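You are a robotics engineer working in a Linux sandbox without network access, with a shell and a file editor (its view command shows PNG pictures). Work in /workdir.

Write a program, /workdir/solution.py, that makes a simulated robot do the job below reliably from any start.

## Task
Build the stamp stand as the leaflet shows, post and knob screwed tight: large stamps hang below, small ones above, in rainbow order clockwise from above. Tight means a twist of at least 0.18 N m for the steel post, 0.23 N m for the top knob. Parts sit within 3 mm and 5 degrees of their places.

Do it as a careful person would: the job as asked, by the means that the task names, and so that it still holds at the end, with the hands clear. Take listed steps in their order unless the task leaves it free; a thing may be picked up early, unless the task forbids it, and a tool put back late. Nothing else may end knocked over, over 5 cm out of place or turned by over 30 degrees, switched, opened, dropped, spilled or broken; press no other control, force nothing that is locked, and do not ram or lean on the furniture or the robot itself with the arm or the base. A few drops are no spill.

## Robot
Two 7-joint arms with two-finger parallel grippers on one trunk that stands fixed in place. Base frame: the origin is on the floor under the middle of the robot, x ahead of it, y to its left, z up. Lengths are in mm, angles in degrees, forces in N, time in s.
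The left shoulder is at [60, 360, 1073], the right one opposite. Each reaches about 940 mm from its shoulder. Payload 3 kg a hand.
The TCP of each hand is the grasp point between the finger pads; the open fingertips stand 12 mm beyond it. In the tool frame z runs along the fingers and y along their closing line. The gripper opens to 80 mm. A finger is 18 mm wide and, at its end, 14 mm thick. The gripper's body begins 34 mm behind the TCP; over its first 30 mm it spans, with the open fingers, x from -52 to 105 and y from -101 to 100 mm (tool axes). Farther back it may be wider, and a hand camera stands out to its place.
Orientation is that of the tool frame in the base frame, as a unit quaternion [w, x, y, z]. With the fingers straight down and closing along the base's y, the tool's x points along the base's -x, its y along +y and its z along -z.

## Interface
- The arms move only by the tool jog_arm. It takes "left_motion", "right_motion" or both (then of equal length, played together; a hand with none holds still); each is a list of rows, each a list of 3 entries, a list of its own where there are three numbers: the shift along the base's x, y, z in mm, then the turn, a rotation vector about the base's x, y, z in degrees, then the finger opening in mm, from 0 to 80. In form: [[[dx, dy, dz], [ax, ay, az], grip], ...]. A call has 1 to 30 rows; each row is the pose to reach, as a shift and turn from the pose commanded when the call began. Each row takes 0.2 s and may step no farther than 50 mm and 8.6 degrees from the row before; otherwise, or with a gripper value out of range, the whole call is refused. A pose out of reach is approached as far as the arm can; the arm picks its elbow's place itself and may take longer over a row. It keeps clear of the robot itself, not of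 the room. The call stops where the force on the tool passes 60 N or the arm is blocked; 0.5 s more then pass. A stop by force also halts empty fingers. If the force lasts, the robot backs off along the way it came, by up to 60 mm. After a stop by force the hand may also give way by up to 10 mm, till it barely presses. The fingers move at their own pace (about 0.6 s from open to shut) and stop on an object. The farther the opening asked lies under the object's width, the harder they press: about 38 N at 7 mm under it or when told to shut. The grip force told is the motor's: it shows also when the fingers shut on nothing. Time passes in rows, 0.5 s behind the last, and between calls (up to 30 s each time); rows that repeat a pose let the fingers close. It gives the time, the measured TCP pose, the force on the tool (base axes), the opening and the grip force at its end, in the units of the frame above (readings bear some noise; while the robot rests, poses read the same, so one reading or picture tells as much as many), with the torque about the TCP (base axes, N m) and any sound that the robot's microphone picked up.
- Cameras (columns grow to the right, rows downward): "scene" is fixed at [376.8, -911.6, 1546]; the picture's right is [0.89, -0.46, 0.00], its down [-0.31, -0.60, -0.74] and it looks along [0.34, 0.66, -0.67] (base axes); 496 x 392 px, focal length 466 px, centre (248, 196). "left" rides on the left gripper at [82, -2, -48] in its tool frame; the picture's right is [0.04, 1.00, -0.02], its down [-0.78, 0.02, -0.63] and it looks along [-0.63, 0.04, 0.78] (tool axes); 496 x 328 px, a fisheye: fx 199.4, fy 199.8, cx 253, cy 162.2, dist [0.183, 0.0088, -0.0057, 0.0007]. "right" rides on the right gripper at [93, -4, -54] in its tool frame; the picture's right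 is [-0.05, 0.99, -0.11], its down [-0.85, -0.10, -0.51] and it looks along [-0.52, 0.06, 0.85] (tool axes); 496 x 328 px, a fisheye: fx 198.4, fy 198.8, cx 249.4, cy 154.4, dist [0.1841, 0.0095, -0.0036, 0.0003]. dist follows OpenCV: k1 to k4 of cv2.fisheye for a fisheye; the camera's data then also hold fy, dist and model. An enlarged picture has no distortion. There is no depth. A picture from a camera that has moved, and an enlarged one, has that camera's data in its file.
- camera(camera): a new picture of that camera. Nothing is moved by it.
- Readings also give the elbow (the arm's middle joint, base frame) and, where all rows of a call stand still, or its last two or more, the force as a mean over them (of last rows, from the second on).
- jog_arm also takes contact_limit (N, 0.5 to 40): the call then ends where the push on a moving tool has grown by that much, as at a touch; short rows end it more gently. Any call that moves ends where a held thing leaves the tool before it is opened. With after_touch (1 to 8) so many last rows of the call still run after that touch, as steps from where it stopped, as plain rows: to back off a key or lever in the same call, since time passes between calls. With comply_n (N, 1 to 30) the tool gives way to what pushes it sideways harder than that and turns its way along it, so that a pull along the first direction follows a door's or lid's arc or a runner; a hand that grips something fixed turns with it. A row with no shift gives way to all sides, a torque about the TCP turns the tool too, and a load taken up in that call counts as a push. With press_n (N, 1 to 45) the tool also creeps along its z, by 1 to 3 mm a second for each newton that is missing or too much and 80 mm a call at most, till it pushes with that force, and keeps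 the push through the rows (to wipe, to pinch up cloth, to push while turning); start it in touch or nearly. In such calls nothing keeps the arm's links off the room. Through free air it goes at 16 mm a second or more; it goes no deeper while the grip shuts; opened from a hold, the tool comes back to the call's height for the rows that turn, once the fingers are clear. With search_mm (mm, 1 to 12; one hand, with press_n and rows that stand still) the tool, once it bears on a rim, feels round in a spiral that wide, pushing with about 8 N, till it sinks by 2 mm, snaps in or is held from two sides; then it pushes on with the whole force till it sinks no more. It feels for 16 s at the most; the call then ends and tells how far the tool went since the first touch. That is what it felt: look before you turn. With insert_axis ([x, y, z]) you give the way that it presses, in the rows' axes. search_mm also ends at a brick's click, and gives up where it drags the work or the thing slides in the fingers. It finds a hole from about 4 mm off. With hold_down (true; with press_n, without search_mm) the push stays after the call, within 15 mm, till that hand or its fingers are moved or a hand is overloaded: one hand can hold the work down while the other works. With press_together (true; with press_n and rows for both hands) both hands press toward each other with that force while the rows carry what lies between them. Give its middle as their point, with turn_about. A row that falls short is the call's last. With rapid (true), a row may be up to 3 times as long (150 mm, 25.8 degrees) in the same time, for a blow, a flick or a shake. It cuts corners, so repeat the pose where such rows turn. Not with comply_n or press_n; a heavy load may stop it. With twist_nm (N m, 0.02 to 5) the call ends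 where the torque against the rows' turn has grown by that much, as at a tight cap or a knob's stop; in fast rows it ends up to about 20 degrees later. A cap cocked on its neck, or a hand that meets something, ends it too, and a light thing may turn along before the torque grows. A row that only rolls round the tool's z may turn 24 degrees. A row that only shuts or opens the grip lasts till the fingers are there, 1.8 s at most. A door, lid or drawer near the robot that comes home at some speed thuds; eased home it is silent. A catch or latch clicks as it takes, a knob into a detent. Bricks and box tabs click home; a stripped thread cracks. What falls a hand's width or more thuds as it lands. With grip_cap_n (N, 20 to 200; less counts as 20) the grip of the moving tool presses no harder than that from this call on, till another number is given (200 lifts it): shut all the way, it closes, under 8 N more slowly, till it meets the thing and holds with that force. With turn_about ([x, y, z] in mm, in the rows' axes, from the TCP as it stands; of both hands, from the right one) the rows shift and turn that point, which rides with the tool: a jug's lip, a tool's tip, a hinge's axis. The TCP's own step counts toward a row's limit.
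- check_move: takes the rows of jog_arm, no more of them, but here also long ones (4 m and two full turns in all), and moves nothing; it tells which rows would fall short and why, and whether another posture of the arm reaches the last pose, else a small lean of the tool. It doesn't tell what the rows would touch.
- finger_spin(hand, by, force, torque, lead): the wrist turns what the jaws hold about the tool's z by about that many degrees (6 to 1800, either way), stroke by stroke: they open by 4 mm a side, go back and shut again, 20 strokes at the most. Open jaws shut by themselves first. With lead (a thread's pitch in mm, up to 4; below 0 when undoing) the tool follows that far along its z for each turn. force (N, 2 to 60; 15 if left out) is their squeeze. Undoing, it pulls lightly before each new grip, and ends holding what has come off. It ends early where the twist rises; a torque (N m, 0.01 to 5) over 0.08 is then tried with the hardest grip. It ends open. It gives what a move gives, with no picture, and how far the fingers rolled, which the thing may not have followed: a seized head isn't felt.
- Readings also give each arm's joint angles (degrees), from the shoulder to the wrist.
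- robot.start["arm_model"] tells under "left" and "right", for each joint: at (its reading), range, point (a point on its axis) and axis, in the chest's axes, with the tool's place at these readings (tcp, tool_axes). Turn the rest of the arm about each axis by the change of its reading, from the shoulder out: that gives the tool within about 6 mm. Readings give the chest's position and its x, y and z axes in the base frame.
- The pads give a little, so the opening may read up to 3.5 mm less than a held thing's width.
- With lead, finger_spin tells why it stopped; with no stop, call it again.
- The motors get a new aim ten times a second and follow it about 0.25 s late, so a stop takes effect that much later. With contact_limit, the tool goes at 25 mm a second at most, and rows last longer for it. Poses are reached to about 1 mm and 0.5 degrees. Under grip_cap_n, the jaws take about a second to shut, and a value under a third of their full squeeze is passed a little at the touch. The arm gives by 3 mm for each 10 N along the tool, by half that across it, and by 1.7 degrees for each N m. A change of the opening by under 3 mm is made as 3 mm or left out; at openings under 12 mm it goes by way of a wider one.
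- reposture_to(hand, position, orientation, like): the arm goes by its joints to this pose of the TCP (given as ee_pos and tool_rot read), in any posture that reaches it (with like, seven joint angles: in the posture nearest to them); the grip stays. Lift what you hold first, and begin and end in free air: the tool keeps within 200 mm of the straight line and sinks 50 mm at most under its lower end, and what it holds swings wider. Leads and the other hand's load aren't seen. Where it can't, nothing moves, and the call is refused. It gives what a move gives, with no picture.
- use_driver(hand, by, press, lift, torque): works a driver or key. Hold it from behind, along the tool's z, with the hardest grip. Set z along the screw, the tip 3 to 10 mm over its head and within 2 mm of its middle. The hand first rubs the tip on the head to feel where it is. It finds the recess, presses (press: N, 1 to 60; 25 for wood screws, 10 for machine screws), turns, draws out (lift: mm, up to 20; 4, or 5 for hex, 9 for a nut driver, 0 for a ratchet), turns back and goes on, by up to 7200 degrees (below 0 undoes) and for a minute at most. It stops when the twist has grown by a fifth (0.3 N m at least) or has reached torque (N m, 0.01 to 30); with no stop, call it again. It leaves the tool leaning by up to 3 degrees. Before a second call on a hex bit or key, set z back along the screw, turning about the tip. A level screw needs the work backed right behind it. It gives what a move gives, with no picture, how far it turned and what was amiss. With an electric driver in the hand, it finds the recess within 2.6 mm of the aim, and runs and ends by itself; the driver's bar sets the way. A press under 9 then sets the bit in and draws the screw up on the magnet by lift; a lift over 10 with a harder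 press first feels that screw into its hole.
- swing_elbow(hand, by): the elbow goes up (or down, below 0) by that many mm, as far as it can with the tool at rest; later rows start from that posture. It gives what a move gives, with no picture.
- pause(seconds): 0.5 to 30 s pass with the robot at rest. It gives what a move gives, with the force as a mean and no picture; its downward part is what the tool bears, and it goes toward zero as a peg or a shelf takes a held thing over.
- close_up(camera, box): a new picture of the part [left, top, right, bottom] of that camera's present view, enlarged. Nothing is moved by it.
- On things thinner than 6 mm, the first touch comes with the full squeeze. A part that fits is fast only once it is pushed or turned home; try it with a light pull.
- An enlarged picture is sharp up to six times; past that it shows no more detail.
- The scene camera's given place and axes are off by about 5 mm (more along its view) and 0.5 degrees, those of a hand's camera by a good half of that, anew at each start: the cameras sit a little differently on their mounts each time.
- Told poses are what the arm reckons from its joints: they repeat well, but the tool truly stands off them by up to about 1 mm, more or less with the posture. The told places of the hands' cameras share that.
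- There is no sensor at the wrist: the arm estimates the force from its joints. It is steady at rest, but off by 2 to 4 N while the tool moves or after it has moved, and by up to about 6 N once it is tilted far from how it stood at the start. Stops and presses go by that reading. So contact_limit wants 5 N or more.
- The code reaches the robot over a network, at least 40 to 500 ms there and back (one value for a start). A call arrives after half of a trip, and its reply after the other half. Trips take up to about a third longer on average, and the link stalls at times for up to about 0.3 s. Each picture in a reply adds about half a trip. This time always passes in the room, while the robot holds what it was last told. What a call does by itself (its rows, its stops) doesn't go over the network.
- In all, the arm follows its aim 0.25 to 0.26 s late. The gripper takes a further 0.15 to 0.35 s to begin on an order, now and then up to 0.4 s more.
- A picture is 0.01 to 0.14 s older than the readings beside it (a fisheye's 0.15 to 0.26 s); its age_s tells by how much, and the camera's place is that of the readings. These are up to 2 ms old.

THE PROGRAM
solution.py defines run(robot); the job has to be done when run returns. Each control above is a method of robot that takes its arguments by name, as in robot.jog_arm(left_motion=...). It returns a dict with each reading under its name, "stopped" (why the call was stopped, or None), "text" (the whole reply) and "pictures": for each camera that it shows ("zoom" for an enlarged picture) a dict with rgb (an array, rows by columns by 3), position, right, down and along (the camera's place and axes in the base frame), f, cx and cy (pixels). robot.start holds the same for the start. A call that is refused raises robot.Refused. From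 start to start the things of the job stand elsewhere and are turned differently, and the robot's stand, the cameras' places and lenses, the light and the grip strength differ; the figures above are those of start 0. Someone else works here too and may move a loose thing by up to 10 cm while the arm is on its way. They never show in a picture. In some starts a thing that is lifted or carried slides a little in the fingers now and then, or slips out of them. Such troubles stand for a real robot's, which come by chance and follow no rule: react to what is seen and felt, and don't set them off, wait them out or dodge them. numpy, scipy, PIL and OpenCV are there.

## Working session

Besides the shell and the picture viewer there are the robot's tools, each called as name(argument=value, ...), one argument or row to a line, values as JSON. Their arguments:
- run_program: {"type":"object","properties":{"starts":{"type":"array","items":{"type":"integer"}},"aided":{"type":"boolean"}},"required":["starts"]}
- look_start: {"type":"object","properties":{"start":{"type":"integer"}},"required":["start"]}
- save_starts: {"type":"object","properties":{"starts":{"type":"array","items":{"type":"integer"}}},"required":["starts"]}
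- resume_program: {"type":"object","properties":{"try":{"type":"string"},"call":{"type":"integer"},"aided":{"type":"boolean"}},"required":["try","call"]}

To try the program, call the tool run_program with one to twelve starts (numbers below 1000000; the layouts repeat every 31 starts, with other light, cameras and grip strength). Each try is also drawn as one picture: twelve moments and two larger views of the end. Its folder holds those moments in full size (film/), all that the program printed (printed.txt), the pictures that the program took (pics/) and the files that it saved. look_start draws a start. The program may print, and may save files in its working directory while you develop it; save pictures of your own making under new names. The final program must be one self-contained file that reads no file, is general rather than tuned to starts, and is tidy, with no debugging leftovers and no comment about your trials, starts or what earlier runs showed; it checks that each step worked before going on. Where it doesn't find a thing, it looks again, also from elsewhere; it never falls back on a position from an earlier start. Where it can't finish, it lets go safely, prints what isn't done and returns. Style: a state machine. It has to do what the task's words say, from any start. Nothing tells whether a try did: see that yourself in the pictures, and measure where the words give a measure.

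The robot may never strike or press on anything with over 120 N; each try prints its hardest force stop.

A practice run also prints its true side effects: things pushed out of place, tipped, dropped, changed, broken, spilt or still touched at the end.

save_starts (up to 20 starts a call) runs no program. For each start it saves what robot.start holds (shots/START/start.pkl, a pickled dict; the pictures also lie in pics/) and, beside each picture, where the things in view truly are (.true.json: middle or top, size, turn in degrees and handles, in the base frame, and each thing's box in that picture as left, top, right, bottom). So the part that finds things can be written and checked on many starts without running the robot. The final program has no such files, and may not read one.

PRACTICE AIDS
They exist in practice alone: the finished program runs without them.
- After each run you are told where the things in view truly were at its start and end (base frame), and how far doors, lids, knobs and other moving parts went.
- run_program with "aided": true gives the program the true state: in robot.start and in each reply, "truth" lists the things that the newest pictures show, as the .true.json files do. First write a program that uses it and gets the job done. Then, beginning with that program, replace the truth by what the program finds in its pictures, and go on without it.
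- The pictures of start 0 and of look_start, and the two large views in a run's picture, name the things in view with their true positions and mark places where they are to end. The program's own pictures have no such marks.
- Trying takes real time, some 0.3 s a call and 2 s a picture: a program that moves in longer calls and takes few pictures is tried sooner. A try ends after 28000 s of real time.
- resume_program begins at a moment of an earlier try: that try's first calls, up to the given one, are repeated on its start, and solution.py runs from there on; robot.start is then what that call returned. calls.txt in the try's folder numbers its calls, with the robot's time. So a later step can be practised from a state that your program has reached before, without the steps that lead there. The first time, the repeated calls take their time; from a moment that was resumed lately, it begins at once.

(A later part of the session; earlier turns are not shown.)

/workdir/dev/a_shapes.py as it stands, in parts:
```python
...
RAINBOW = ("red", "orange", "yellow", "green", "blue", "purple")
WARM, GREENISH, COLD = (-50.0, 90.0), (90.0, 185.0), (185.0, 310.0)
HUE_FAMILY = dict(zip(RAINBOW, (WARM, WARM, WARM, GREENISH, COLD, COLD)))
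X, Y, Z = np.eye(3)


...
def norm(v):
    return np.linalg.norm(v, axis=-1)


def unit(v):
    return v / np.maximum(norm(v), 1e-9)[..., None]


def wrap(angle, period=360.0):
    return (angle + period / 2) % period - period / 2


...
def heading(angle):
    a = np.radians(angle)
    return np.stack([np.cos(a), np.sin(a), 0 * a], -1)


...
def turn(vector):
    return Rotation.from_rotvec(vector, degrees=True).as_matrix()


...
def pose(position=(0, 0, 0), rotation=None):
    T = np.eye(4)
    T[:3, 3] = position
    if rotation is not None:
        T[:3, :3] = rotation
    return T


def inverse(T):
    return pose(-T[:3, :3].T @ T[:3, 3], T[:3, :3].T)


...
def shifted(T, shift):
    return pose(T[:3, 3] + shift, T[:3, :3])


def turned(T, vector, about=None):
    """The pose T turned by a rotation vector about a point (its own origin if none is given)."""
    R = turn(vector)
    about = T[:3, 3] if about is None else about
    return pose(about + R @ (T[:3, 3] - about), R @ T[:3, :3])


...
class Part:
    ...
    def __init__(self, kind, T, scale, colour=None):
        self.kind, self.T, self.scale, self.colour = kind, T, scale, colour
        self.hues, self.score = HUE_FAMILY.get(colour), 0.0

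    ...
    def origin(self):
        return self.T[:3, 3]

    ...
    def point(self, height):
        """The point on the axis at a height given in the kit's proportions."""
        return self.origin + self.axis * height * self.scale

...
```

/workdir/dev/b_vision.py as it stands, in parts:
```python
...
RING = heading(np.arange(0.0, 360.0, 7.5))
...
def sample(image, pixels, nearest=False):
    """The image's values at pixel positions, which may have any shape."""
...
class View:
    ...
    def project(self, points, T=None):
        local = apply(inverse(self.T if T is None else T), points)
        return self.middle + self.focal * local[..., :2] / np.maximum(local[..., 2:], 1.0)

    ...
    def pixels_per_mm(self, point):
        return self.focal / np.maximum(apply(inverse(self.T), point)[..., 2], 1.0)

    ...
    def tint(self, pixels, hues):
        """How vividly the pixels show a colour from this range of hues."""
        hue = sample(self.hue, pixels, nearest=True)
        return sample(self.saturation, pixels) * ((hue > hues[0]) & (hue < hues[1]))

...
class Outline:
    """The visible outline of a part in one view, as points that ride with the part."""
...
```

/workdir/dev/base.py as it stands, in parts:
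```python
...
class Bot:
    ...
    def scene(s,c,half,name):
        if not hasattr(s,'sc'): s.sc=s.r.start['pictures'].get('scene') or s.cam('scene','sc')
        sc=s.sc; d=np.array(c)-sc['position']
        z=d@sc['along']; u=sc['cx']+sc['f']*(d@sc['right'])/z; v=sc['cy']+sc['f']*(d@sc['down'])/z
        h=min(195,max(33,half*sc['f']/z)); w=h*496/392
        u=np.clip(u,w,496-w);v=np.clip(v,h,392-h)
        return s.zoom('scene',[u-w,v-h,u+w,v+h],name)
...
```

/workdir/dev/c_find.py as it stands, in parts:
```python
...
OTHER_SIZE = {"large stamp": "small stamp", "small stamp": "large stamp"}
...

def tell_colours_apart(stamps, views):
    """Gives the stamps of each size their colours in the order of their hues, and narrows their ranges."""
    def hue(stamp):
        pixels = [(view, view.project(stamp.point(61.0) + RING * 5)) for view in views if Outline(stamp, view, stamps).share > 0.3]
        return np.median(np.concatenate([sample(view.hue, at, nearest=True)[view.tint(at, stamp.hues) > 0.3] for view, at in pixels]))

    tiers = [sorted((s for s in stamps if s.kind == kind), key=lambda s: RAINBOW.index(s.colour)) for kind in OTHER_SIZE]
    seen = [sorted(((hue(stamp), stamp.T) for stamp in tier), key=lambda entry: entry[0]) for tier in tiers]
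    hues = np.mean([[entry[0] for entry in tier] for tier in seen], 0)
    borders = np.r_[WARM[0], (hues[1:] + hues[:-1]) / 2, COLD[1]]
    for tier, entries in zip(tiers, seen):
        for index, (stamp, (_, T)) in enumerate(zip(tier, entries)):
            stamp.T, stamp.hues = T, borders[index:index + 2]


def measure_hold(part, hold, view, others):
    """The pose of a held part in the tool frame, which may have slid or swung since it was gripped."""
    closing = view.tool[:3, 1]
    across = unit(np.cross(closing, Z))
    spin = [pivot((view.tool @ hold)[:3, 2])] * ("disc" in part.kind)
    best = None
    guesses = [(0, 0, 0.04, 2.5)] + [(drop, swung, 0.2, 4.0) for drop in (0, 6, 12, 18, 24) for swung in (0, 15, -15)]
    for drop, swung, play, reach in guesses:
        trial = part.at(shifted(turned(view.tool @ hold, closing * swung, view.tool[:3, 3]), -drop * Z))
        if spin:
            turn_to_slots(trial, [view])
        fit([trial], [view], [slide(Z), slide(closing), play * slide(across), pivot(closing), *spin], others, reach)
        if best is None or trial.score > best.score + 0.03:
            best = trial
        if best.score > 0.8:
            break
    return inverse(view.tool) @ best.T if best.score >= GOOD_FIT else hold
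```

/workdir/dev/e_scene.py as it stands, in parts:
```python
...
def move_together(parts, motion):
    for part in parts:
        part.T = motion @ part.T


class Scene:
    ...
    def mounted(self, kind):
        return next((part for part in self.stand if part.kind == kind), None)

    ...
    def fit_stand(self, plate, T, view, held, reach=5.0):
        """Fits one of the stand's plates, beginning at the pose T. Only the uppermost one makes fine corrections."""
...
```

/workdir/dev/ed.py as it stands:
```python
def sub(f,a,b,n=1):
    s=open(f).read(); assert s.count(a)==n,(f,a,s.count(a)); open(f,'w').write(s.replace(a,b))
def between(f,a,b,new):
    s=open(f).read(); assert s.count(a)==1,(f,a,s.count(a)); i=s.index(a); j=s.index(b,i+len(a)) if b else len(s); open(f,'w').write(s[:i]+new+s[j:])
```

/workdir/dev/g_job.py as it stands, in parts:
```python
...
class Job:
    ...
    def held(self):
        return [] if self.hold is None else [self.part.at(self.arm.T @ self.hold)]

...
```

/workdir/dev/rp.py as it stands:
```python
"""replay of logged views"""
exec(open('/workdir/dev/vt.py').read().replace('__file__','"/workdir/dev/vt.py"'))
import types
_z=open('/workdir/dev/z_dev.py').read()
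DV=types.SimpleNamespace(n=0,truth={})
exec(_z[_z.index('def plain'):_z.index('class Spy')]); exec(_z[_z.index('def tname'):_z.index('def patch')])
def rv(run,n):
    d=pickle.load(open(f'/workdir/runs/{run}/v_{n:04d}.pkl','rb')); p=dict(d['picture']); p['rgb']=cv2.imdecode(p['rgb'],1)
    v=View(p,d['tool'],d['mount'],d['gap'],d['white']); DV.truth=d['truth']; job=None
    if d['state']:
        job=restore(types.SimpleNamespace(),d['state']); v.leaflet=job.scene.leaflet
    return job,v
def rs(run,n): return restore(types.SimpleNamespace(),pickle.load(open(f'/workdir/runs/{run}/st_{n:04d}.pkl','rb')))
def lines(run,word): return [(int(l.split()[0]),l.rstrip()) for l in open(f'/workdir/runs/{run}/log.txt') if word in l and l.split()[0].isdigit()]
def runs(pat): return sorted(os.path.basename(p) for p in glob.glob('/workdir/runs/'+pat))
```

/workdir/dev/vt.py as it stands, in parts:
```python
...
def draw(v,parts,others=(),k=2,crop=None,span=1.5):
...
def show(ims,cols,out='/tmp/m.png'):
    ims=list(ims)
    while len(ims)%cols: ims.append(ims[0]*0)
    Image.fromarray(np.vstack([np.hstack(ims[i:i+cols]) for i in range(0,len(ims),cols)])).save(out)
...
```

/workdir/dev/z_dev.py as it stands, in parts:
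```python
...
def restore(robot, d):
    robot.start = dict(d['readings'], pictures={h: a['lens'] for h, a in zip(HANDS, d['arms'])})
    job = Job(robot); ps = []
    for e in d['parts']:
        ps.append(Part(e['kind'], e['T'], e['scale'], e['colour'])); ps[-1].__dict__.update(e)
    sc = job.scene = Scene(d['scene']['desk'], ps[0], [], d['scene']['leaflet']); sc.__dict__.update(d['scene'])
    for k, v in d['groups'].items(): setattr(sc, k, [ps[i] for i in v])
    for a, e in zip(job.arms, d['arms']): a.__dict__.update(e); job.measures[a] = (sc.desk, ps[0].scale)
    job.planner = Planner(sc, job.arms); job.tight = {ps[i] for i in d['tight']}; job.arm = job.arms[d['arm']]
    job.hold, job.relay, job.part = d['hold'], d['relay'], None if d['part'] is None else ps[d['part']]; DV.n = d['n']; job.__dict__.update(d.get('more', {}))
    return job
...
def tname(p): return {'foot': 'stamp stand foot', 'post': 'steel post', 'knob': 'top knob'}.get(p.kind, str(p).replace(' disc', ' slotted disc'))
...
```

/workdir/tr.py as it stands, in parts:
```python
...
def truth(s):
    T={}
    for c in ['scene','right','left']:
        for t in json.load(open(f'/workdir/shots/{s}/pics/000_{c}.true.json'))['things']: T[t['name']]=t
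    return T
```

```bash
cd /workdir/runs; for r in 011_start12 012_start3 012_start8 012_start10 012_start5; do echo == $r; grep -h -E 'stroke|TURN_STAND|SCREW' $r/log.txt | sed -e 's/\[(.*//' -e "s/{'twist_nm': //;s/  */ /g" | cut -c1-60 | tr '\n' ';' ; echo; done; grep -A8 TURN_STAND 012_start3/log.txt | head -12 | cut -c1-200
```

```text
== 011_start12
 123 161 SCREW post right; 125 164 SCREW post right; 134 182 stroke [270. 12. 6.] 0.4} -> 269 False ; 140 194 stroke [270. 12. 6.] 0.4} -> 270 False ; 146 207 stroke [269. 12. 6.] 0.4} -> 269 False ; 152 220 stroke [270. 12. 6.] 0.4} -> 270 False ; 158 232 stroke [270. 12. 6.] 0.4} -> 270 False ; 164 244 stroke [270. 12. 6.] 0.4} -> 270 False ; 170 253 stroke [270. 12. 6.] 0.4} -> 42 True ; 340 520 SCREW knob left; 342 525 stroke [178. 12. 6.] 0.4} -> 178 False ; 348 538 stroke [270. 12. 6.] 0.4} -> 270 False ; 354 551 stroke [270. 12. 6.] 0.4} -> 270 False ; 360 567 stroke [270. 12. 6.] 0.4} -> 270 False ; 366 582 stroke [270. 12. 6.] 0.4} -> 270 False ; 372 595 stroke [270. 12. 6.] 0.4} -> 270 False ; 378 608 stroke [270. 12. 6.] 0.4} -> 270 False ; 384 621 stroke [270. 12. 6.] 0.4} -> 270 False ; 390 633 stroke [270. 12. 6.] 0.4} -> 169 True ;
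== 012_start3
 138 206 SCREW post left; 140 210 stroke [180. 12. 6.] 0.4} -> 180 False ; 145 223 stroke [270. 12. 6.] 0.4} -> 270 False ; 150 236 stroke [270. 12. 6.] 0.4} -> 270 False ; 155 250 stroke [270. 12. 6.] 0.4} -> 270 False ; 160 263 stroke [270. 12. 6.] 0.4} -> 217 True ; 165 270 stroke [45. 3. 6.] 0.3} -> 1 True ; 167 272 stroke [20. 3. 8.] 0.8} -> 4 True ; 261 434 TURN_STAND large purple stamp right; 270 452 stroke [120. 10. -2.] {} -> 119 False ;
== 012_start8
 101 146 SCREW post left; 103 149 SCREW post left; 114 172 stroke [270. 12. 6.] 0.4} -> 269 False ; 119 188 stroke [270. 12. 6.] 0.4} -> 270 False ; 124 200 stroke [270. 12. 6.] 0.4} -> 270 False ; 129 213 stroke [270. 12. 6.] 0.4} -> 270 False ; 134 225 stroke [270. 12. 6.] 0.4} -> 270 False ; 139 241 stroke [270. 12. 6.] 0.4} -> 270 False ; 144 250 stroke [270. 12. 6.] 0.4} -> 32 True ; 149 255 stroke [45. 3. 6.] 0.3} -> 1 True ; 151 260 stroke [20. 3. 8.] 0.8} -> 18 False ; 229 384 TURN_STAND large red stamp right; 238 399 stroke [60. 10. -2.] {} -> 60 False ;
== 012_start10
 94 140 SCREW post left; 96 145 stroke [182. 12. 6.] 0.4} -> 182 False ; 101 158 stroke [270. 12. 6.] 0.4} -> 270 False ; 106 171 stroke [270. 12. 6.] 0.4} -> 269 False ; 111 184 stroke [269. 12. 6.] 0.4} -> 269 False ; 116 197 stroke [270. 12. 6.] 0.4} -> 269 True ; 121 206 stroke [45. 3. 6.] 0.3} -> 1 True ; 123 210 stroke [20. 3. 8.] 0.8} -> 19 False ; 165 281 TURN_STAND large red stamp right; 176 307 stroke [240. 10. -2.] {} -> 240 False ;
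== 012_start5
 165 210 SCREW post left; 167 215 stroke [180. 12. 6.] 0.4} -> 180 False ; 172 227 stroke [270. 12. 6.] 0.4} -> 270 False ; 177 239 stroke [270. 12. 6.] 0.4} -> 270 False ; 182 252 stroke [270. 12. 6.] 0.4} -> 270 False ; 187 266 stroke [270. 12. 6.] 0.4} -> 270 False ; 192 280 stroke [270. 12. 6.] 0.4} -> 270 False ; 199 292 SCREW post left; 208 302 stroke [270. 12. 6.] 0.4} -> 6 True ; 213 308 stroke [45. 3. 6.] 0.3} -> 2 True ; 215 311 stroke [20. 3. 8.] 0.8} -> 19 False ; 382 571 SCREW knob left; 384 576 stroke [180. 12. 6.] 0.4} -> 180 False ; 389 588 stroke [270. 12. 6.] 0.4} -> 270 False ; 394 601 stroke [270. 12. 6.] 0.4} -> 270 False ; 399 617 stroke [270. 12. 6.] 0.4} -> 270 False ; 404 633 stroke [270. 12. 6.] 0.4} -> 270 False ; 409 646 stroke [270. 12. 6.] 0.4} -> 270 False ; 414 658 stroke [270. 12. 6.] 0.4} -> 270 False ; 419 667 stroke [270. 12. 6.] 0.4} -> 14 True ; 424 672 stroke [45. 3. 6.] 0.3} -> 2 True ;
 261   434 TURN_STAND large purple stamp right
 263   441     . r 16 [626.0, -116.7, 1002.8] F [0.2, 0.9, -1.8] Mz -0.15 gap 38.8 0.0 q [  5  16  20 108  -7  56 -56]  
 265   442   stand large disc True 0.93 el 0.91 moved [ 0.3  0.2 -0.1] 0.1 err [ 0.2  0.9 -0.4] tilt 0 yaw 170.0 dyaw 0.1
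 266   445     . r 8 ('contact_limit', 10.0) [626.1, -115.9, 965.8] F [0.9, 0.2, -1.1] Mz 0.1 gap 38.8 0.0 q [  5  19  20 110  -8  52 -55]  
 267   447     . r 5 ('contact_limit', 10.0) [625.7, -116.6, 942.6] F [-0.6, -0.7, -0.1] Mz 0.12 gap 38.8 0.1 q [  5  21  19 112  -9  49 -54]  
 268   448     . r 1 [625.1, -116.2, 941.9] F [-3.0, -0.5, -0.2] Mz 0.2 gap 25.8 55.1 q [  5  21  19 112  -9  49 -54]  
 269   452     . r 15 [625.8, -116.1, 942.8] F [-0.5, 3.6, -0.7] Mz 0.42 gap 25.9 55.3 q [ 21  20   2 111  -1  49  60]  
 270   452   stroke [120.  10.  -2.] {} -> 119 False [('st', [626.0, -116.0, 811.0], 7.0), ('la', [627.0, -117.0, 848.0], 168.0), ('st', [626.0, -116.0, 915.0], 126.0), ('sm', [706.0, -588.0, 761.0], 
 271   453     . r 1 [625.8, -117.1, 941.9] F [-0.5, 0.7, -1.4] Mz 0.02 gap 36.9 0.1 q [ 21  20   2 112  -1  48  61]  
```

```bash
cd /workdir/dev; cat vt.py; nproc; ls ../runs | tr '\n' ' '
```

```text
import pickle,glob,os,sys
from PIL import Image
D=os.path.dirname(os.path.abspath(__file__))
for f in ('a_shapes','b_vision','c_find','d_arm','e_scene','f_plan','g_job'):
    if os.path.exists(f'{D}/{f}.py'): exec(compile(open(f'{D}/{f}.py').read(),f,'exec'))
np.set_printoptions(precision=2,suppress=True,linewidth=170)
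STARTS=[1,2,3,4,5,7,9,12,13,14,15]
def mkview(p,W):
    t,R,gap,_=p['poses'][p['cam']]; tool=pose(t,R)
    v=View(p,tool,inverse(tool)@camera_pose(p),gap,W[p['cam']]); v.cam=p['cam']; v.raw=p
    return v
def truth_parts(T):
    s=np.mean([T['large slotted disc']['size'][0]/168,T['stamp stand foot']['size'][0]/136,T['small slotted disc']['size'][0]/140])
    z0=np.mean([t['centre'][2]-h*s/2 for n,t in T.items() for k,h in (('foot',110),('disc',16),('red',72)) if k in n]+[T['stamp stand foot']['foot_top_z'][0]])
    P={}
    for n,t in T.items():
        w=n.split(); kind={'foot':'foot','post':'post','disc':w[0]+' disc','stamp':w[0]+' stamp','knob':'knob'}[w[-1]]
        p=Part(kind,pose([*t['centre'][:2],z0+(12*s if kind=='post' else 0)],turn(Z*t['yaw'])),s,w[1] if w[-1]=='stamp' else None); P[str(p)]=p
    return P,s,z0
def load(s,run='010'):
    P=pickle.load(open(f'{D}/../runs/{run}_start{s}/pics.pkl','rb'))
    W={'right':white_of(P['s0']),'left':white_of(P['s2'])}
    V={k:mkview(p,W) for k,p in P.items()}
    for h in HANDS:
        vs=[v for v in V.values() if v.cam==h]
        M=pose(np.mean([v.mount[:3,3] for v in vs],0),Rotation.from_matrix([v.mount[:3,:3] for v in vs]).mean().as_matrix())
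        for v in vs: v.tool=camera_pose(v.raw)@inverse(M); v.mount=M; v.told=M
    return (V,*truth_parts(P['s0']['truth']))
def draw(v,parts,others=(),k=2,crop=None,span=1.5):
    im=cv2.resize(np.clip(v.rgb*1.4,0,255).astype('uint8'),None,fx=k,fy=k,interpolation=cv2.INTER_CUBIC)
    for p in parts:
        o=Outline(p,v,[*parts,*others])
        if not len(o.local): continue
        o.find_edges(span)
        for u,hit in zip(v.project(o.points()),o.hits()):
            cv2.circle(im,tuple(int(x) for x in (u*k-0.5)*16),16,(0,255,0) if hit else (255,0,255),-1,cv2.LINE_AA,4)
    if crop:
        c=v.project(parts[0].centre)*k; im=cv2.getRectSubPix(im,(crop,crop),tuple(map(float,np.round(c))))
    return im[::-1,::-1]
def show(ims,cols,out='/tmp/m.png'):
    ims=list(ims)
    while len(ims)%cols: ims.append(ims[0]*0)
    Image.fromarray(np.vstack([np.hstack(ims[i:i+cols]) for i in range(0,len(ims),cols)])).save(out)
def calib(V,P,verbose=False,yawoff=30):
    out={}
    for h in HANDS:
        n={'stamp stand foot':'foot','large slotted disc':'large disc','small slotted disc':'small disc'}[V[f'cal_{h}0'].raw['target']]
        far={'foot':'far_f_'+h,'large disc':'far_ld','small disc':'far_sd'}[n]
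        vs=[V[f'cal_{h}{i}'] for i in range(4)]+[V[far]]
        p=P[n].at(turned(P[n].T,Z*yawoff))
        sc=fit_mount(p,vs,[q for q in P.values() if q is not P[n]])
        for v in V.values():
            if v.cam==h: v.mount=vs[0].mount; v.free=v.unhidden_pixels()
        if verbose:
            res=[]
            for v in vs:
                q=p.at(p.T); fit([q],[v],(slide(X),slide(Y),slide(Z)),reach=2); res.append(norm(q.origin-p.origin))
            print(h,n,'score %.2f'%sc,'err',p.origin-P[n].origin,'s %.4f'%(p.scale/P[n].scale),'mount',vs[0].mount[:3,3]-vs[0].told[:3,3],turn_vector(vs[0].mount[:3,:3]@vs[0].told[:3,:3].T),'res',np.array(res))
        out[h]=(p,vs)
    return out
2
002_start5 003_start1 003_start2 003_start4 003_start5 004_start4 005_start1 006_start1 007_start1 008_start1 009_start0 009_start1 009_start10 009_start11 009_start14 009_start6 009_start7 009_start8 010_start1 010_start12 010_start13 010_start14 010_start15 010_start2 010_start3 010_start4 010_start5 010_start7 010_start9 011_start12 011_start3 012_start0 012_start1 012_start10 012_start3 012_start4 012_start5 012_start7 012_start8 
```

```bash
cd /workdir/runs; grep -E ' stand .* (False|True 0\.[56])| hold .* 0\.[0-6][0-9] tcp| placed .* (False|True 0\.[56])|LOST|FOUND' 011_start12/log.txt 012_*/log.txt | sed -e 's/  */ /g;s/\/log.txt//' | cut -c1-130 | head -70
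```

```text
011_start12: 180 269 stand large disc True 0.58 4 moved [-0.9 2.2 -0.8] 0.9 err [-0.8 2.2 0.1] tilt 0 yaw -78.0 dyaw 0.6
011_start12: 188 279 stand large disc True 0.64 4 moved [ 0.7 -1.1 -0.4] -0.4 err [-0.1 1.1 -0.3] tilt 0 yaw -78.0 dyaw 0.2
011_start12: 262 393 stand large disc True 0.55 3 moved [ 0. -0.3 0. ] 0.3 err [ 0.8 -1. 0.8] tilt 0 yaw -78.0 dyaw 0.0
011_start12: 268 403 placed large green stamp True 0.62 off [2.2 0.9 0. ] -0.0 TRUE r +4.2 t +1.8 err [ 1.9 0.4 -0.4] tilt 3 yaw 3
011_start12: 394 637 stand small disc False 0.34 4 moved [0. 0. 0.] 0.0 err [-5.4 -0.8 -0.7] tilt 0 yaw -37.0 dyaw 19.5
011_start12: 414 668 placed small yellow stamp True 0.69 off [-0.5 0.8 0. ] 0.0 TRUE r -1.0 t +1.5 err [ 0.6 0.2 -0.9] tilt 0 yaw 
011_start12: 432 697 stand small disc True 0.61 3 moved [0.7 0.4 0. ] 0.1 err [ 2.8 -1. -0.7] tilt 0 yaw -37.0 dyaw 0.0
011_start12: 432 697 placed small green stamp True 0.67 off [-0.4 2.2 0. ] 0.0 TRUE r -2.1 t +1.4 err [ 1. -1.6 -0.9] tilt 0 yaw -
011_start12: 436 700 stand small disc True 0.65 3 moved [-0.5 -0.1 -0. ] 0.2 err [ 2.3 -1.1 -0.7] tilt 0 yaw -37.0 dyaw 0.2
011_start12: 444 712 stand small disc True 0.67 3 moved [0.2 0.1 0. ] 0.1 err [ 2.4 -1. -0.7] tilt 0 yaw -37.0 dyaw 0.3
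011_start12: 462 742 stand small disc True 0.64 3 moved [-3.3 1.1 0. ] -0.1 err [-0.9 0.1 -0.7] tilt 0 yaw -37.0 dyaw 0.1
011_start12: 474 764 stand small disc True 0.67 3 moved [ 0.8 0.3 -0. ] 0.2 err [-0.1 0.4 -0.7] tilt 0 yaw -37.0 dyaw 0.3
011_start12: 498 800 stand small disc True 0.65 3 moved [-0.3 -1. 0. ] 0.2 err [ 0.4 -1.3 0.8] tilt 0 yaw -36.0 dyaw -0.3
012_start0: 339 618 LOST small orange stamp 0.99 [ 695.3 -251.3 792.7] [ 0. -0. 1.] err [-0.7 -1.3 38.8] tilt 0 yaw 12.0
012_start0: 342 621 FOUND small orange stamp 0.99 [ 695.4 -250.5 753. ] [0. 0. 1.] err [-0.6 -0.5 0.1] tilt 0 yaw 12.0
012_start0: 350 635 LOST small orange stamp 0.99 [ 695.8 -250.5 793.5] [0. 0. 1.] err [-0.2 -0.5 37.6] tilt 0 yaw 16.0
012_start0: 353 638 FOUND small orange stamp 0.97 [ 695.5 -250.4 753. ] [0. 0. 1.] err [-0.5 -0.4 0.1] tilt 0 yaw 16.0
012_start0: 409 722 LOST small orange stamp 0.97 [ 696.6 -252.6 788.9] [-0. -0. 1.] err [ 0.5 0.4 36. ] tilt 0 yaw 22.0
012_start0: 412 725 FOUND small orange stamp 0.95 [ 696.1 -253.7 753. ] [0. 0. 1.] err [ 0.1 -0.7 0.1] tilt 0 yaw 22.0
012_start0: 564 954 LOST small orange stamp 0.97 [ 695.8 -251.8 792.3] [-0. 0. 1.] err [-0.2 0.2 39.4] tilt 0 yaw 23.0
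012_start0: 567 957 FOUND small orange stamp 0.96 [ 695.4 -251.8 753. ] [0. 0. 1.] err [-0.6 0.2 0.1] tilt 0 yaw 23.0
012_start0: 610 1022 LOST small orange stamp 0.97 [ 696.1 -251.9 771.7] [-0. -0. 1.] err [-0.9 -2. 18.8] tilt 1 yaw 23.0
012_start0: 614 1026 FOUND small orange stamp 1.00 [ 696. -250.2 753. ] [0. 0. 1.] err [ 0. -0.2 0.1] tilt 0 yaw 23.0
012_start10: 159 270 stand large disc True 0.69 el 0.29 moved [ 0.8 -0.2 -0.6] 0.3 err [ 0.6 -0. -0.6] tilt 0 yaw -107.0 dyaw 0.1
012_start10: 180 313 stand large disc False 0.48 el 0.91 moved [0. 0. 0.] 0.0 err [-0.5 -1.2 0.3] tilt 0 yaw 57.0 dyaw 15.7
012_start10: 234 407 stand large disc True 0.58 el 0.29 moved [ 0.5 1. -0.8] 0.0 err [-0.1 0.8 -0.9] tilt 0 yaw 57.0 dyaw 0.2
012_start10: 240 418 stand large disc True 0.67 el 0.38 moved [-0. -0.4 0. ] -0.1 err [-0.1 0.4 -0.8] tilt 0 yaw 57.0 dyaw 0.0
012_start3: 98 147 LOST large disc 0.08 [497. 129.1 753.2] [0. 0. 1.] err [42. 28.1 0.6] tilt 0 yaw -167.0 dyaw 0.5
012_start3: 98 147 placed large disc False 0.00 off [-192.3 198. -86.2] 0.0 err [42. 28.1 0.6] tilt 0 yaw -167.0 dyaw 0.5
012_start3: 98 147 FOUND large disc 0.67 [454.7 100.4 753.2] [0. 0. 1.] err [-0.3 -0.6 0.6] tilt 0 yaw -167.0 dyaw 1.2
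012_start3: 292 485 stand large disc True 0.58 el 0.51 moved [-0.6 0.6 -0.3] -0.0 err [-0.9 1.3 -0.7] tilt 0 yaw 168.0 dyaw -0.0
012_start3: 385 612 stand large disc True 0.67 el 0.38 moved [ 1.6 -0.8 0.2] 0.2 err [ 0.7 0.6 -0.5] tilt 0 yaw 168.0 dyaw 0.2
012_start5: 199 292 stand large disc False 0.09 el 0.92 moved [0. 0. 0.] 0.0 err [20.9 24.9 -0.5] tilt 0 yaw -40.0 dyaw 23.1
012_start5: 199 292 stand large disc False 0.08 el 0.92 moved [0. 0. 0.] 3.0 err [20.9 24.9 -0.5] tilt 0 yaw -40.0 dyaw 23.1
012_start5: 233 339 stand large disc True 0.66 el 0.29 moved [0.7 1.4 0.2] 0.1 err [ 0.2 0.7 -0.3] tilt 0 yaw -44.0 dyaw 0.3
012_start5: 293 436 stand large disc True 0.68 el 0.52 moved [-0.1 -0.5 0.3] 0.1 err [-0.7 0.1 -0.1] tilt 0 yaw -44.0 dyaw 0.5
012_start5: 334 499 stand large disc True 0.69 el 0.73 moved [-0.1 0.3 0.3] 0.0 err [-0.4 0.1 -0.1] tilt 0 yaw -44.0 dyaw 0.4
012_start5: 428 676 stand small disc False 0.46 el 0.86 moved [0. 0. 0.] 0.0 err [ 7.4 4.8 -1.1] tilt 0 yaw -62.0 dyaw 18.6
012_start5: 460 726 stand large disc False 0.42 el 0.75 moved [0. 0. 0.] 0.0 err [ 0.1 -0.2 -0.8] tilt 0 yaw -56.0 dyaw -6.1
012_start5: 478 754 hold small orange stamp 0.36 tcp shift [0.8 0.2 0.2] rot [-0. -1.5 0. ] err [-0.3 0.2 -0.6] tilt 0 yaw -3.0
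012_start5: 478 754 stand large disc True 0.57 el 0.75 moved [0. 0. 0.] 0.0 err [-0.4 0.4 -0.8] tilt 0 yaw -56.0 dyaw -6.1
012_start5: 484 765 stand small disc False 0.44 el 0.70 moved [0. 0. 0.] 0.0 err [-0.1 0.2 -0.7] tilt 0 yaw -62.0 dyaw 0.2
012_start5: 484 765 stand small disc True 0.55 el 0.70 moved [-0.3 -0.5 -0.1] -0.2 err [-0.4 -0.3 -0.8] tilt 0 yaw -62.0 dyaw 0.0
012_start5: 484 765 placed small orange stamp False 0.05 off [-26.2 43.8 0.5] 0.0 TRUE r -0.3 t +0.7 err [-0.4 0. -0.1] tilt 0 yaw
012_start5: 484 765 LOST small orange stamp 0.98 [ 671.5 -116.1 899.3] [0. 0. 1.] err [-0.4 0. -0.1] tilt 0 yaw -3.0
012_start5: 486 766 stand small disc True 0.55 el 0.70 moved [ 0.2 -0.2 -0. ] 0.3 err [-0.2 -0.5 -0.9] tilt 0 yaw -62.0 dyaw 0.3
012_start5: 486 766 placed small orange stamp False 0.07 off [-26.2 43.5 0.5] 0.0 TRUE r -0.3 t +0.7 err [-0.4 0. -0.1] tilt 0 yaw
012_start5: 486 766 FOUND small orange stamp 0.54 [ 695. -121.5 758.9] [0. 0. 1.] err [ 23. -5.5 -140.5] tilt 0 yaw -3.0
012_start5: 498 787 stand small disc False 0.47 el 0.43 moved [0. 0. 0.] 0.0 err [-0.2 -0.5 -0.9] tilt 0 yaw -62.0 dyaw 0.3
012_start5: 498 787 stand small disc False 0.47 el 0.43 moved [0. 0. 0.] 0.0 err [-0.2 -0.5 -0.9] tilt 0 yaw -62.0 dyaw 0.3
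012_start5: 498 787 stand small disc False 0.30 el 0.43 moved [ 62.8 -461.3 0. ] -175.5 err [-0.2 -0.5 -0.9] tilt 0 yaw -62.0 dyaw
012_start5: 498 787 stand small disc False 0.44 el 0.43 moved [ 162.6 -680.9 0. ] 78.0 err [-0.2 -0.5 -0.9] tilt 0 yaw -62.0 dyaw 
012_start5: 498 787 stand small disc False 0.37 el 0.43 moved [ 155.9 -434.7 0. ] -85.5 err [-0.2 -0.5 -0.9] tilt 0 yaw -62.0 dyaw
012_start5: 498 787 stand small disc False 0.10 el 0.43 moved [ 166.1 -133.6 0. ] -49.5 err [-0.2 -0.5 -0.9] tilt 0 yaw -62.0 dyaw
012_start5: 498 787 stand small disc False 0.00 el 0.43 moved [ 342.9 -316.9 0. ] 160.5 err [-0.2 -0.5 -0.9] tilt 0 yaw -62.0 dyaw
012_start5: 498 787 stand small disc False 0.16 el 0.43 moved [-4.2 49.8 0. ] -46.5 err [-0.2 -0.5 -0.9] tilt 0 yaw -62.0 dyaw 0.3
012_start5: 506 801 stand small disc False 0.00 el -0.18 moved [0. 0. 0.] 30.0 err [-0.2 -0.5 -0.9] tilt 0 yaw -62.0 dyaw 0.3
012_start5: 508 802 stand small disc False 0.00 el -0.18 moved [0. 0. 0.] -150.0 err [-0.2 -0.5 -0.9] tilt 0 yaw -62.0 dyaw 0.3
012_start5: 524 827 stand large disc True 0.65 el 0.75 moved [0. 0. 0.] 0.0 err [ 0.1 0.1 -0.8] tilt 0 yaw -56.0 dyaw -6.0
012_start5: 529 835 stand large disc True 0.60 el 0.75 moved [0. 0. 0.] 0.0 err [ 0.1 0.1 -0.8] tilt 0 yaw -56.0 dyaw -6.0
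012_start5: 533 837 stand large disc True 0.63 el 0.76 moved [0. 0. 0.] 0.0 err [ 0.1 0.1 -0.8] tilt 0 yaw -56.0 dyaw -6.0
012_start5: 538 845 stand large disc False 0.41 el 0.76 moved [0. 0. 0.] 0.0 err [ 0.1 0.1 -0.8] tilt 0 yaw -56.0 dyaw -6.0
012_start5: 538 845 stand small disc False 0.00 el 0.52 moved [0. 0. 0.] 1.5 err [ 0.2 -0.2 -0.7] tilt 0 yaw -62.0 dyaw 0.2
012_start5: 538 845 stand small disc False 0.43 el 0.52 moved [116.4 -35.2 0. ] -94.5 err [ 0.2 -0.2 -0.7] tilt 0 yaw -62.0 dyaw 0
012_start5: 538 845 stand small disc False 0.24 el 0.52 moved [269.4 117.8 0. ] -102.0 err [ 0.2 -0.2 -0.7] tilt 0 yaw -62.0 dyaw 
012_start5: 538 845 stand small disc False 0.20 el 0.52 moved [-16.7 91.2 0. ] -163.5 err [ 0.2 -0.2 -0.7] tilt 0 yaw -62.0 dyaw 0
012_start5: 538 845 stand small disc False 0.16 el 0.52 moved [ 2.8 -80.9 0. ] 112.5 err [ 0.2 -0.2 -0.7] tilt 0 yaw -62.0 dyaw 0.
012_start5: 538 845 stand small disc False 0.00 el 0.52 moved [-10.3 50.1 0. ] -157.5 err [ 0.2 -0.2 -0.7] tilt 0 yaw -62.0 dyaw 0
012_start5: 538 845 stand small disc False 0.00 el 0.52 moved [ 290.9 -709.6 0. ] -150.0 err [ 0.2 -0.2 -0.7] tilt 0 yaw -62.0 dya
012_start5: 546 860 stand small disc False 0.00 el -0.06 moved [0. 0. 0.] 30.0 err [ 0.2 -0.2 -0.7] tilt 0 yaw -62.0 dyaw 0.2
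```

```bash
cd /workdir/dev; W=170 ./lg 012_start0 331 351 a | grep -v 'stand'; cat > /tmp/a.py <<'E'
exec(open('/workdir/dev/rp.py').read())
ims=[]
for run,n in (('012_start5',498),('012_start5',484),('011_start12',432),('012_start10',234)):
    job,v=rv(run,n); ims.append(cv2.resize(draw(v,[job.scene.lead]+job.held(),job.scene.known),(760,640)))
show(ims,2)
E
python3 /tmp/a.py
```

```text
 331 606 CHOOSE small orange stamp right
 331 606 plan turn 0 None cpu 0.0
 331 606 FETCH small orange stamp right
 333 608 . r 1 [695.7,-251.4,875.2] F [-1.1,0.3,2.3] Mz 0.03 gap 33.0 0.0 q [ 15 31 -6 106 5 43 -5] 
 336 613 . r 8 (cl 10) [696,-252.3,838.8] F [-0.3,0.7,1.8] Mz -0.04 gap 33.0 0.1 q [ 15 35 -6 106 5 40 -6] 
 337 615 . r 5 (cl 10) [696.6,-251.7,815] F [0.5,0.3,2] Mz 0.06 gap 33.0 0.2 q [ 15 38 -5 104 5 39 -6] 
 338 616 . r 1 [696.6,-251.7,815.1] F [0.5,0.4,2] Mz 0.06 gap 21.9 38.1 q [ 15 38 -5 104 5 39 -6] 
 339 618 ! r 5 [695.9,-251.2,854.8] F [-1.3,0,2.4] Mz -0.19 gap 0.0 29.8 q [ 15 33 -6 105 4 42 -5] stopped in row 5: the held thing left the tool
 339 618 TROUBLE Trouble("the right arm didnt arrive (stopped in row 5: the held thing left the tool
 339 618 RECOVER small orange stamp right
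 339 618 LOST small orange stamp 0.99 [ 695.3 -251.3 792.7] [ 0. -0. 1.] err [-0.7 -1.3 38.8] tilt 0 yaw 12.0
 340 620 . r 1 [695.8,-251.2,854.8] F [-1.4,-0.1,2.5] Mz -0.17 gap 12.9 0.1 q [ 15 33 -6 105 4 42 -5] 
 342 621 FOUND small orange stamp 0.99 [ 695.4 -250.5 753. ] [0. 0. 1.] err [-0.6 -0.5 0.1] tilt 0 yaw 12.0
 342 621 CHOOSE small orange stamp right
 342 621 plan turn 0 None cpu 0.0
 342 621 FETCH small orange stamp right
 344 624 . r 1 [694.7,-250.7,875.1] F [-0.5,-1.4,3.2] Mz -0.06 gap 34.0 0.1 q [ 15 31 -6 106 4 44 -5] 
 347 629 . r 8 (cl 10) [695.7,-250.6,839.1] F [-0.6,-0.5,2.3] Mz 0.13 gap 34.0 0.1 q [ 15 35 -6 105 4 40 -5] 
 348 631 . r 5 (cl 10) [695.1,-250.1,814.1] F [-0.7,-0.6,2.6] Mz 0.06 gap 34.0 0.0 q [ 14 37 -5 105 5 38 -6] 
 349 632 . r 1 [695.2,-250.2,814.4] F [-0.6,-0.6,2.6] Mz 0.05 gap 21.9 38.2 q [ 14 37 -5 105 5 38 -6] 
 350 635 ! r 5 [695.7,-250.6,854.9] F [-1.6,1.7,1.5] Mz -0.03 gap 0.0 29.8 q [ 15 33 -5 106 4 42 -5] stopped in row 5: the held thing left the tool
 350 635 TROUBLE Trouble("the right arm didnt arrive (stopped in row 5: the held thing left the tool
 350 635 RECOVER small orange stamp right
 350 635 LOST small orange stamp 0.99 [ 695.8 -250.5 793.5] [0. 0. 1.] err [-0.2 -0.5 37.6] tilt 0 yaw 16.0
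 351 636 . r 1 [695.7,-250.6,854.8] F [-1.5,1.7,1.4] Mz -0.03 gap 12.9 0.1 q [ 15 33 -5 106 4 41 -5] 
```

View /tmp/m.png

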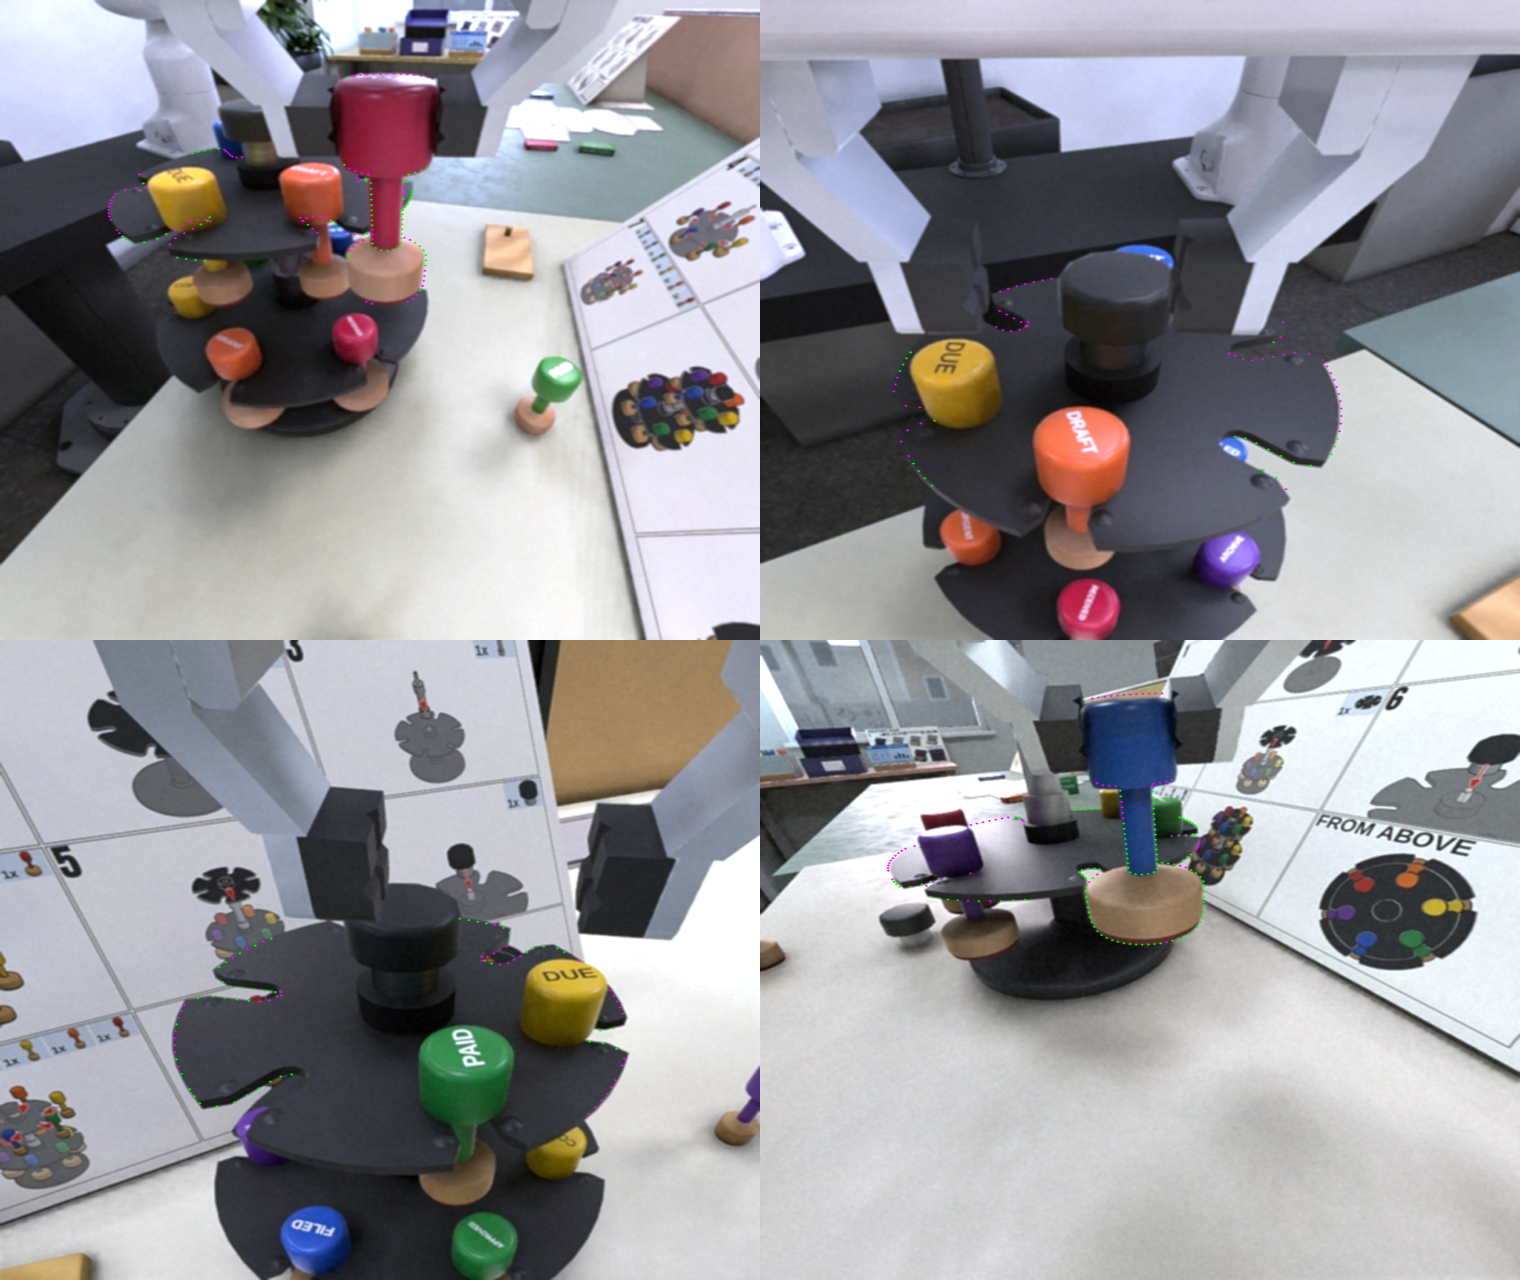

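```bash
cd /workdir/dev; cat > /tmp/e.py <<'E'
from ed import *
# family hues everywhere; nominal hue for telling kin apart
sub('a_shapes.py','HUE_FAMILY = dict(zip(RAINBOW, (WARM, WARM, WARM, GREENISH, COLD, COLD)))\n','HUE_FAMILY = dict(zip(RAINBOW, (WARM, WARM, WARM, GREENISH, COLD, COLD)))\nUSUAL_HUE = dict(zip(RAINBOW, (-5.0, 24.0, 50.0, 137.0, 226.0, 264.0)))\n')
sub('a_shapes.py','self.hues, self.score = HUE_FAMILY.get(colour), 0.0','self.hues, self.hue, self.score = HUE_FAMILY.get(colour), USUAL_HUE.get(colour), 0.0')
between('c_find.py','def tell_colours_apart','def measure_hold','''def hue_of(stamp, views, others):
    pixels = [(view, view.project(stamp.point(61.0) + RING * 5)) for view in views if Outline(stamp, view, others).share > 0.2]
    hues = [hue for view, at in pixels for hue in sample(view.hue, at, nearest=True)[view.tint(at, stamp.hues) > 0.3]]
    return np.median(hues) if hues else stamp.hue


def tell_colours_apart(stamps, views):
    """Gives the stamps of each size their colours in the order of their hues."""
    for kind in OTHER_SIZE:
        tier = sorted((stamp for stamp in stamps if stamp.kind == kind), key=lambda stamp: RAINBOW.index(stamp.colour))
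        seen = sorted(((hue_of(stamp, views, stamps), stamp.T) for stamp in tier), key=lambda entry: entry[0])
        for stamp, (hue, T) in zip(tier, seen):
            stamp.hue, stamp.T = hue, T


''')
sub('z_dev.py',"ps[-1].__dict__.update(e)","ps[-1].__dict__.update(e, hues=ps[-1].hues)")
E
python3 -c "exec(open('/tmp/e.py').read())"; cat ed.py; grep -n 'def measure_hold' c_find.py
cat > bs.py <<'E'
# benchmark of stand fits on logged views
exec(open('/workdir/dev/rp.py').read())
if len(sys.argv)>2: exec(open(sys.argv[2]).read())
rng=np.random.default_rng(0); R=[]; N=[]
_fit=fit
def fit(*a,**k):
    global SC; SC=_fit(*a,**k); return SC
for run in sum([runs(p) for p in sys.argv[1].split(',')],[]):
    for n in sorted({n for n,l in lines(run,'  stand ')}):
        if not os.path.exists(f'/workdir/runs/{run}/v_{n:04d}.pkl'): continue
        job,v=rv(run,n); sc=job.scene; L=sc.lead; t=DV.truth.get(tname(L))
        if not t or L.kind=='foot' or not sc.mounted('post'): continue
        true=pose([*t['centre'][:2],L.origin[2]],turn(Z*(L.yaw-wrap(L.yaw-t['yaw']-30,60))))
        if norm(true[:3,3]-L.origin)>4 or abs(wrap(L.yaw-t['yaw']-30,60))>4: continue
        move_together(sc.stand,true@inverse(L.T)); held=job.held()
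        if job.part and job.part not in sc.known+sc.missing and not held: held=[job.part]
        el=unit(v.T[:3,3]-L.origin)[2]
        if not(v.pixels_per_mm(L.centre)>.75 and el>.28 and Outline(L,v,[*sc.known,*held]).share>.3): continue
        keep=[p.T for p in sc.stand]; rng=np.random.default_rng(n)
        for neg in (0,1):
            for p,T in zip(sc.stand,keep): p.T=T
            d=heading(rng.uniform(0,360))*(rng.uniform(0,25) if neg else 2); a=rng.uniform(-25,25) if neg else rng.normal()*1
            move_together(sc.stand,shifted(turned(pose(),Z*a,L.origin),d))
            ok=sc.fit_stand(L,L.T,v,held); e=L.centre-t['centre']; dy=wrap(L.yaw-t['yaw']-30,60)
            (N if neg else R).append((ok,SC,norm(e[:2]),abs(dy),el,run,n))
A=np.array([r[:5] for r in R],float); g=A[:,0]>0
print(len(A),'fail',[(r[5][4:],r[6],round(r[1],2)) for r in R if not r[0]],'score pct',np.percentile(A[:,1],[2,10,50]),'err',np.percentile(A[g,2],[50,90,98,100]),'yaw',np.percentile(A[g,3],[50,90,98,100]))
print('worst',[(r[5][4:],r[6],round(r[1],2),round(r[2],1),round(r[3],1),round(r[4],2)) for r in sorted(R,key=lambda r:-r[0]*(r[2]+r[3]))[:5]])
print('neg false accept',[(r[5][4:],r[6],round(r[1],2),round(r[2],1),round(r[3],1)) for r in N if r[0] and (r[2]>3 or r[3]>2)])
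E
time python3 bs.py '011_start12,012_*' | sed 's/np.float64//g'
```

```text
def sub(f,a,b,n=1):
    s=open(f).read(); assert s.count(a)==n,(f,a,s.count(a)); open(f,'w').write(s.replace(a,b))
def between(f,a,b,new):
    s=open(f).read(); assert s.count(a)==1,(f,a,s.count(a)); i=s.index(a); j=s.index(b,i+len(a)) if b else len(s); open(f,'w').write(s[:i]+new+s[j:])
199:def measure_hold(part, hold, view, others):
107 fail [('start5', 484, 0.44), ('start5', 498, 0.47)] score pct [0.52 0.65 0.83] err [0.67 1.38 1.65 1.78] yaw [0.31 0.59 0.7  0.84]
worst [('start3', 237, 0.73, (1.8), (0.3), (0.38)), ('start12', 510, 0.97, (1.4), (0.6), (0.44)), ('start0', 278, 0.84, (1.3), (0.5), (0.44)), ('start12', 426, 0.8, (1.8), (0.0), (0.49)), ('start12', 268, 0.83, (1.4), (0.4), (0.44))]
neg false accept [('start0', 242, 0.66, (0.9), (9.9)), ('start0', 266, 0.51, (0.6), (9.4)), ('start3', 261, 0.55, (0.7), (11.0)), ('start3', 376, 0.53, (1.4), (5.9)), ('start5', 346, 0.59, (0.2), (12.3)), ('start8', 242, 0.62, (0.2), (4.6))]
real	0m9.924s
user	0m9.247s
sys	0m0.351s
```

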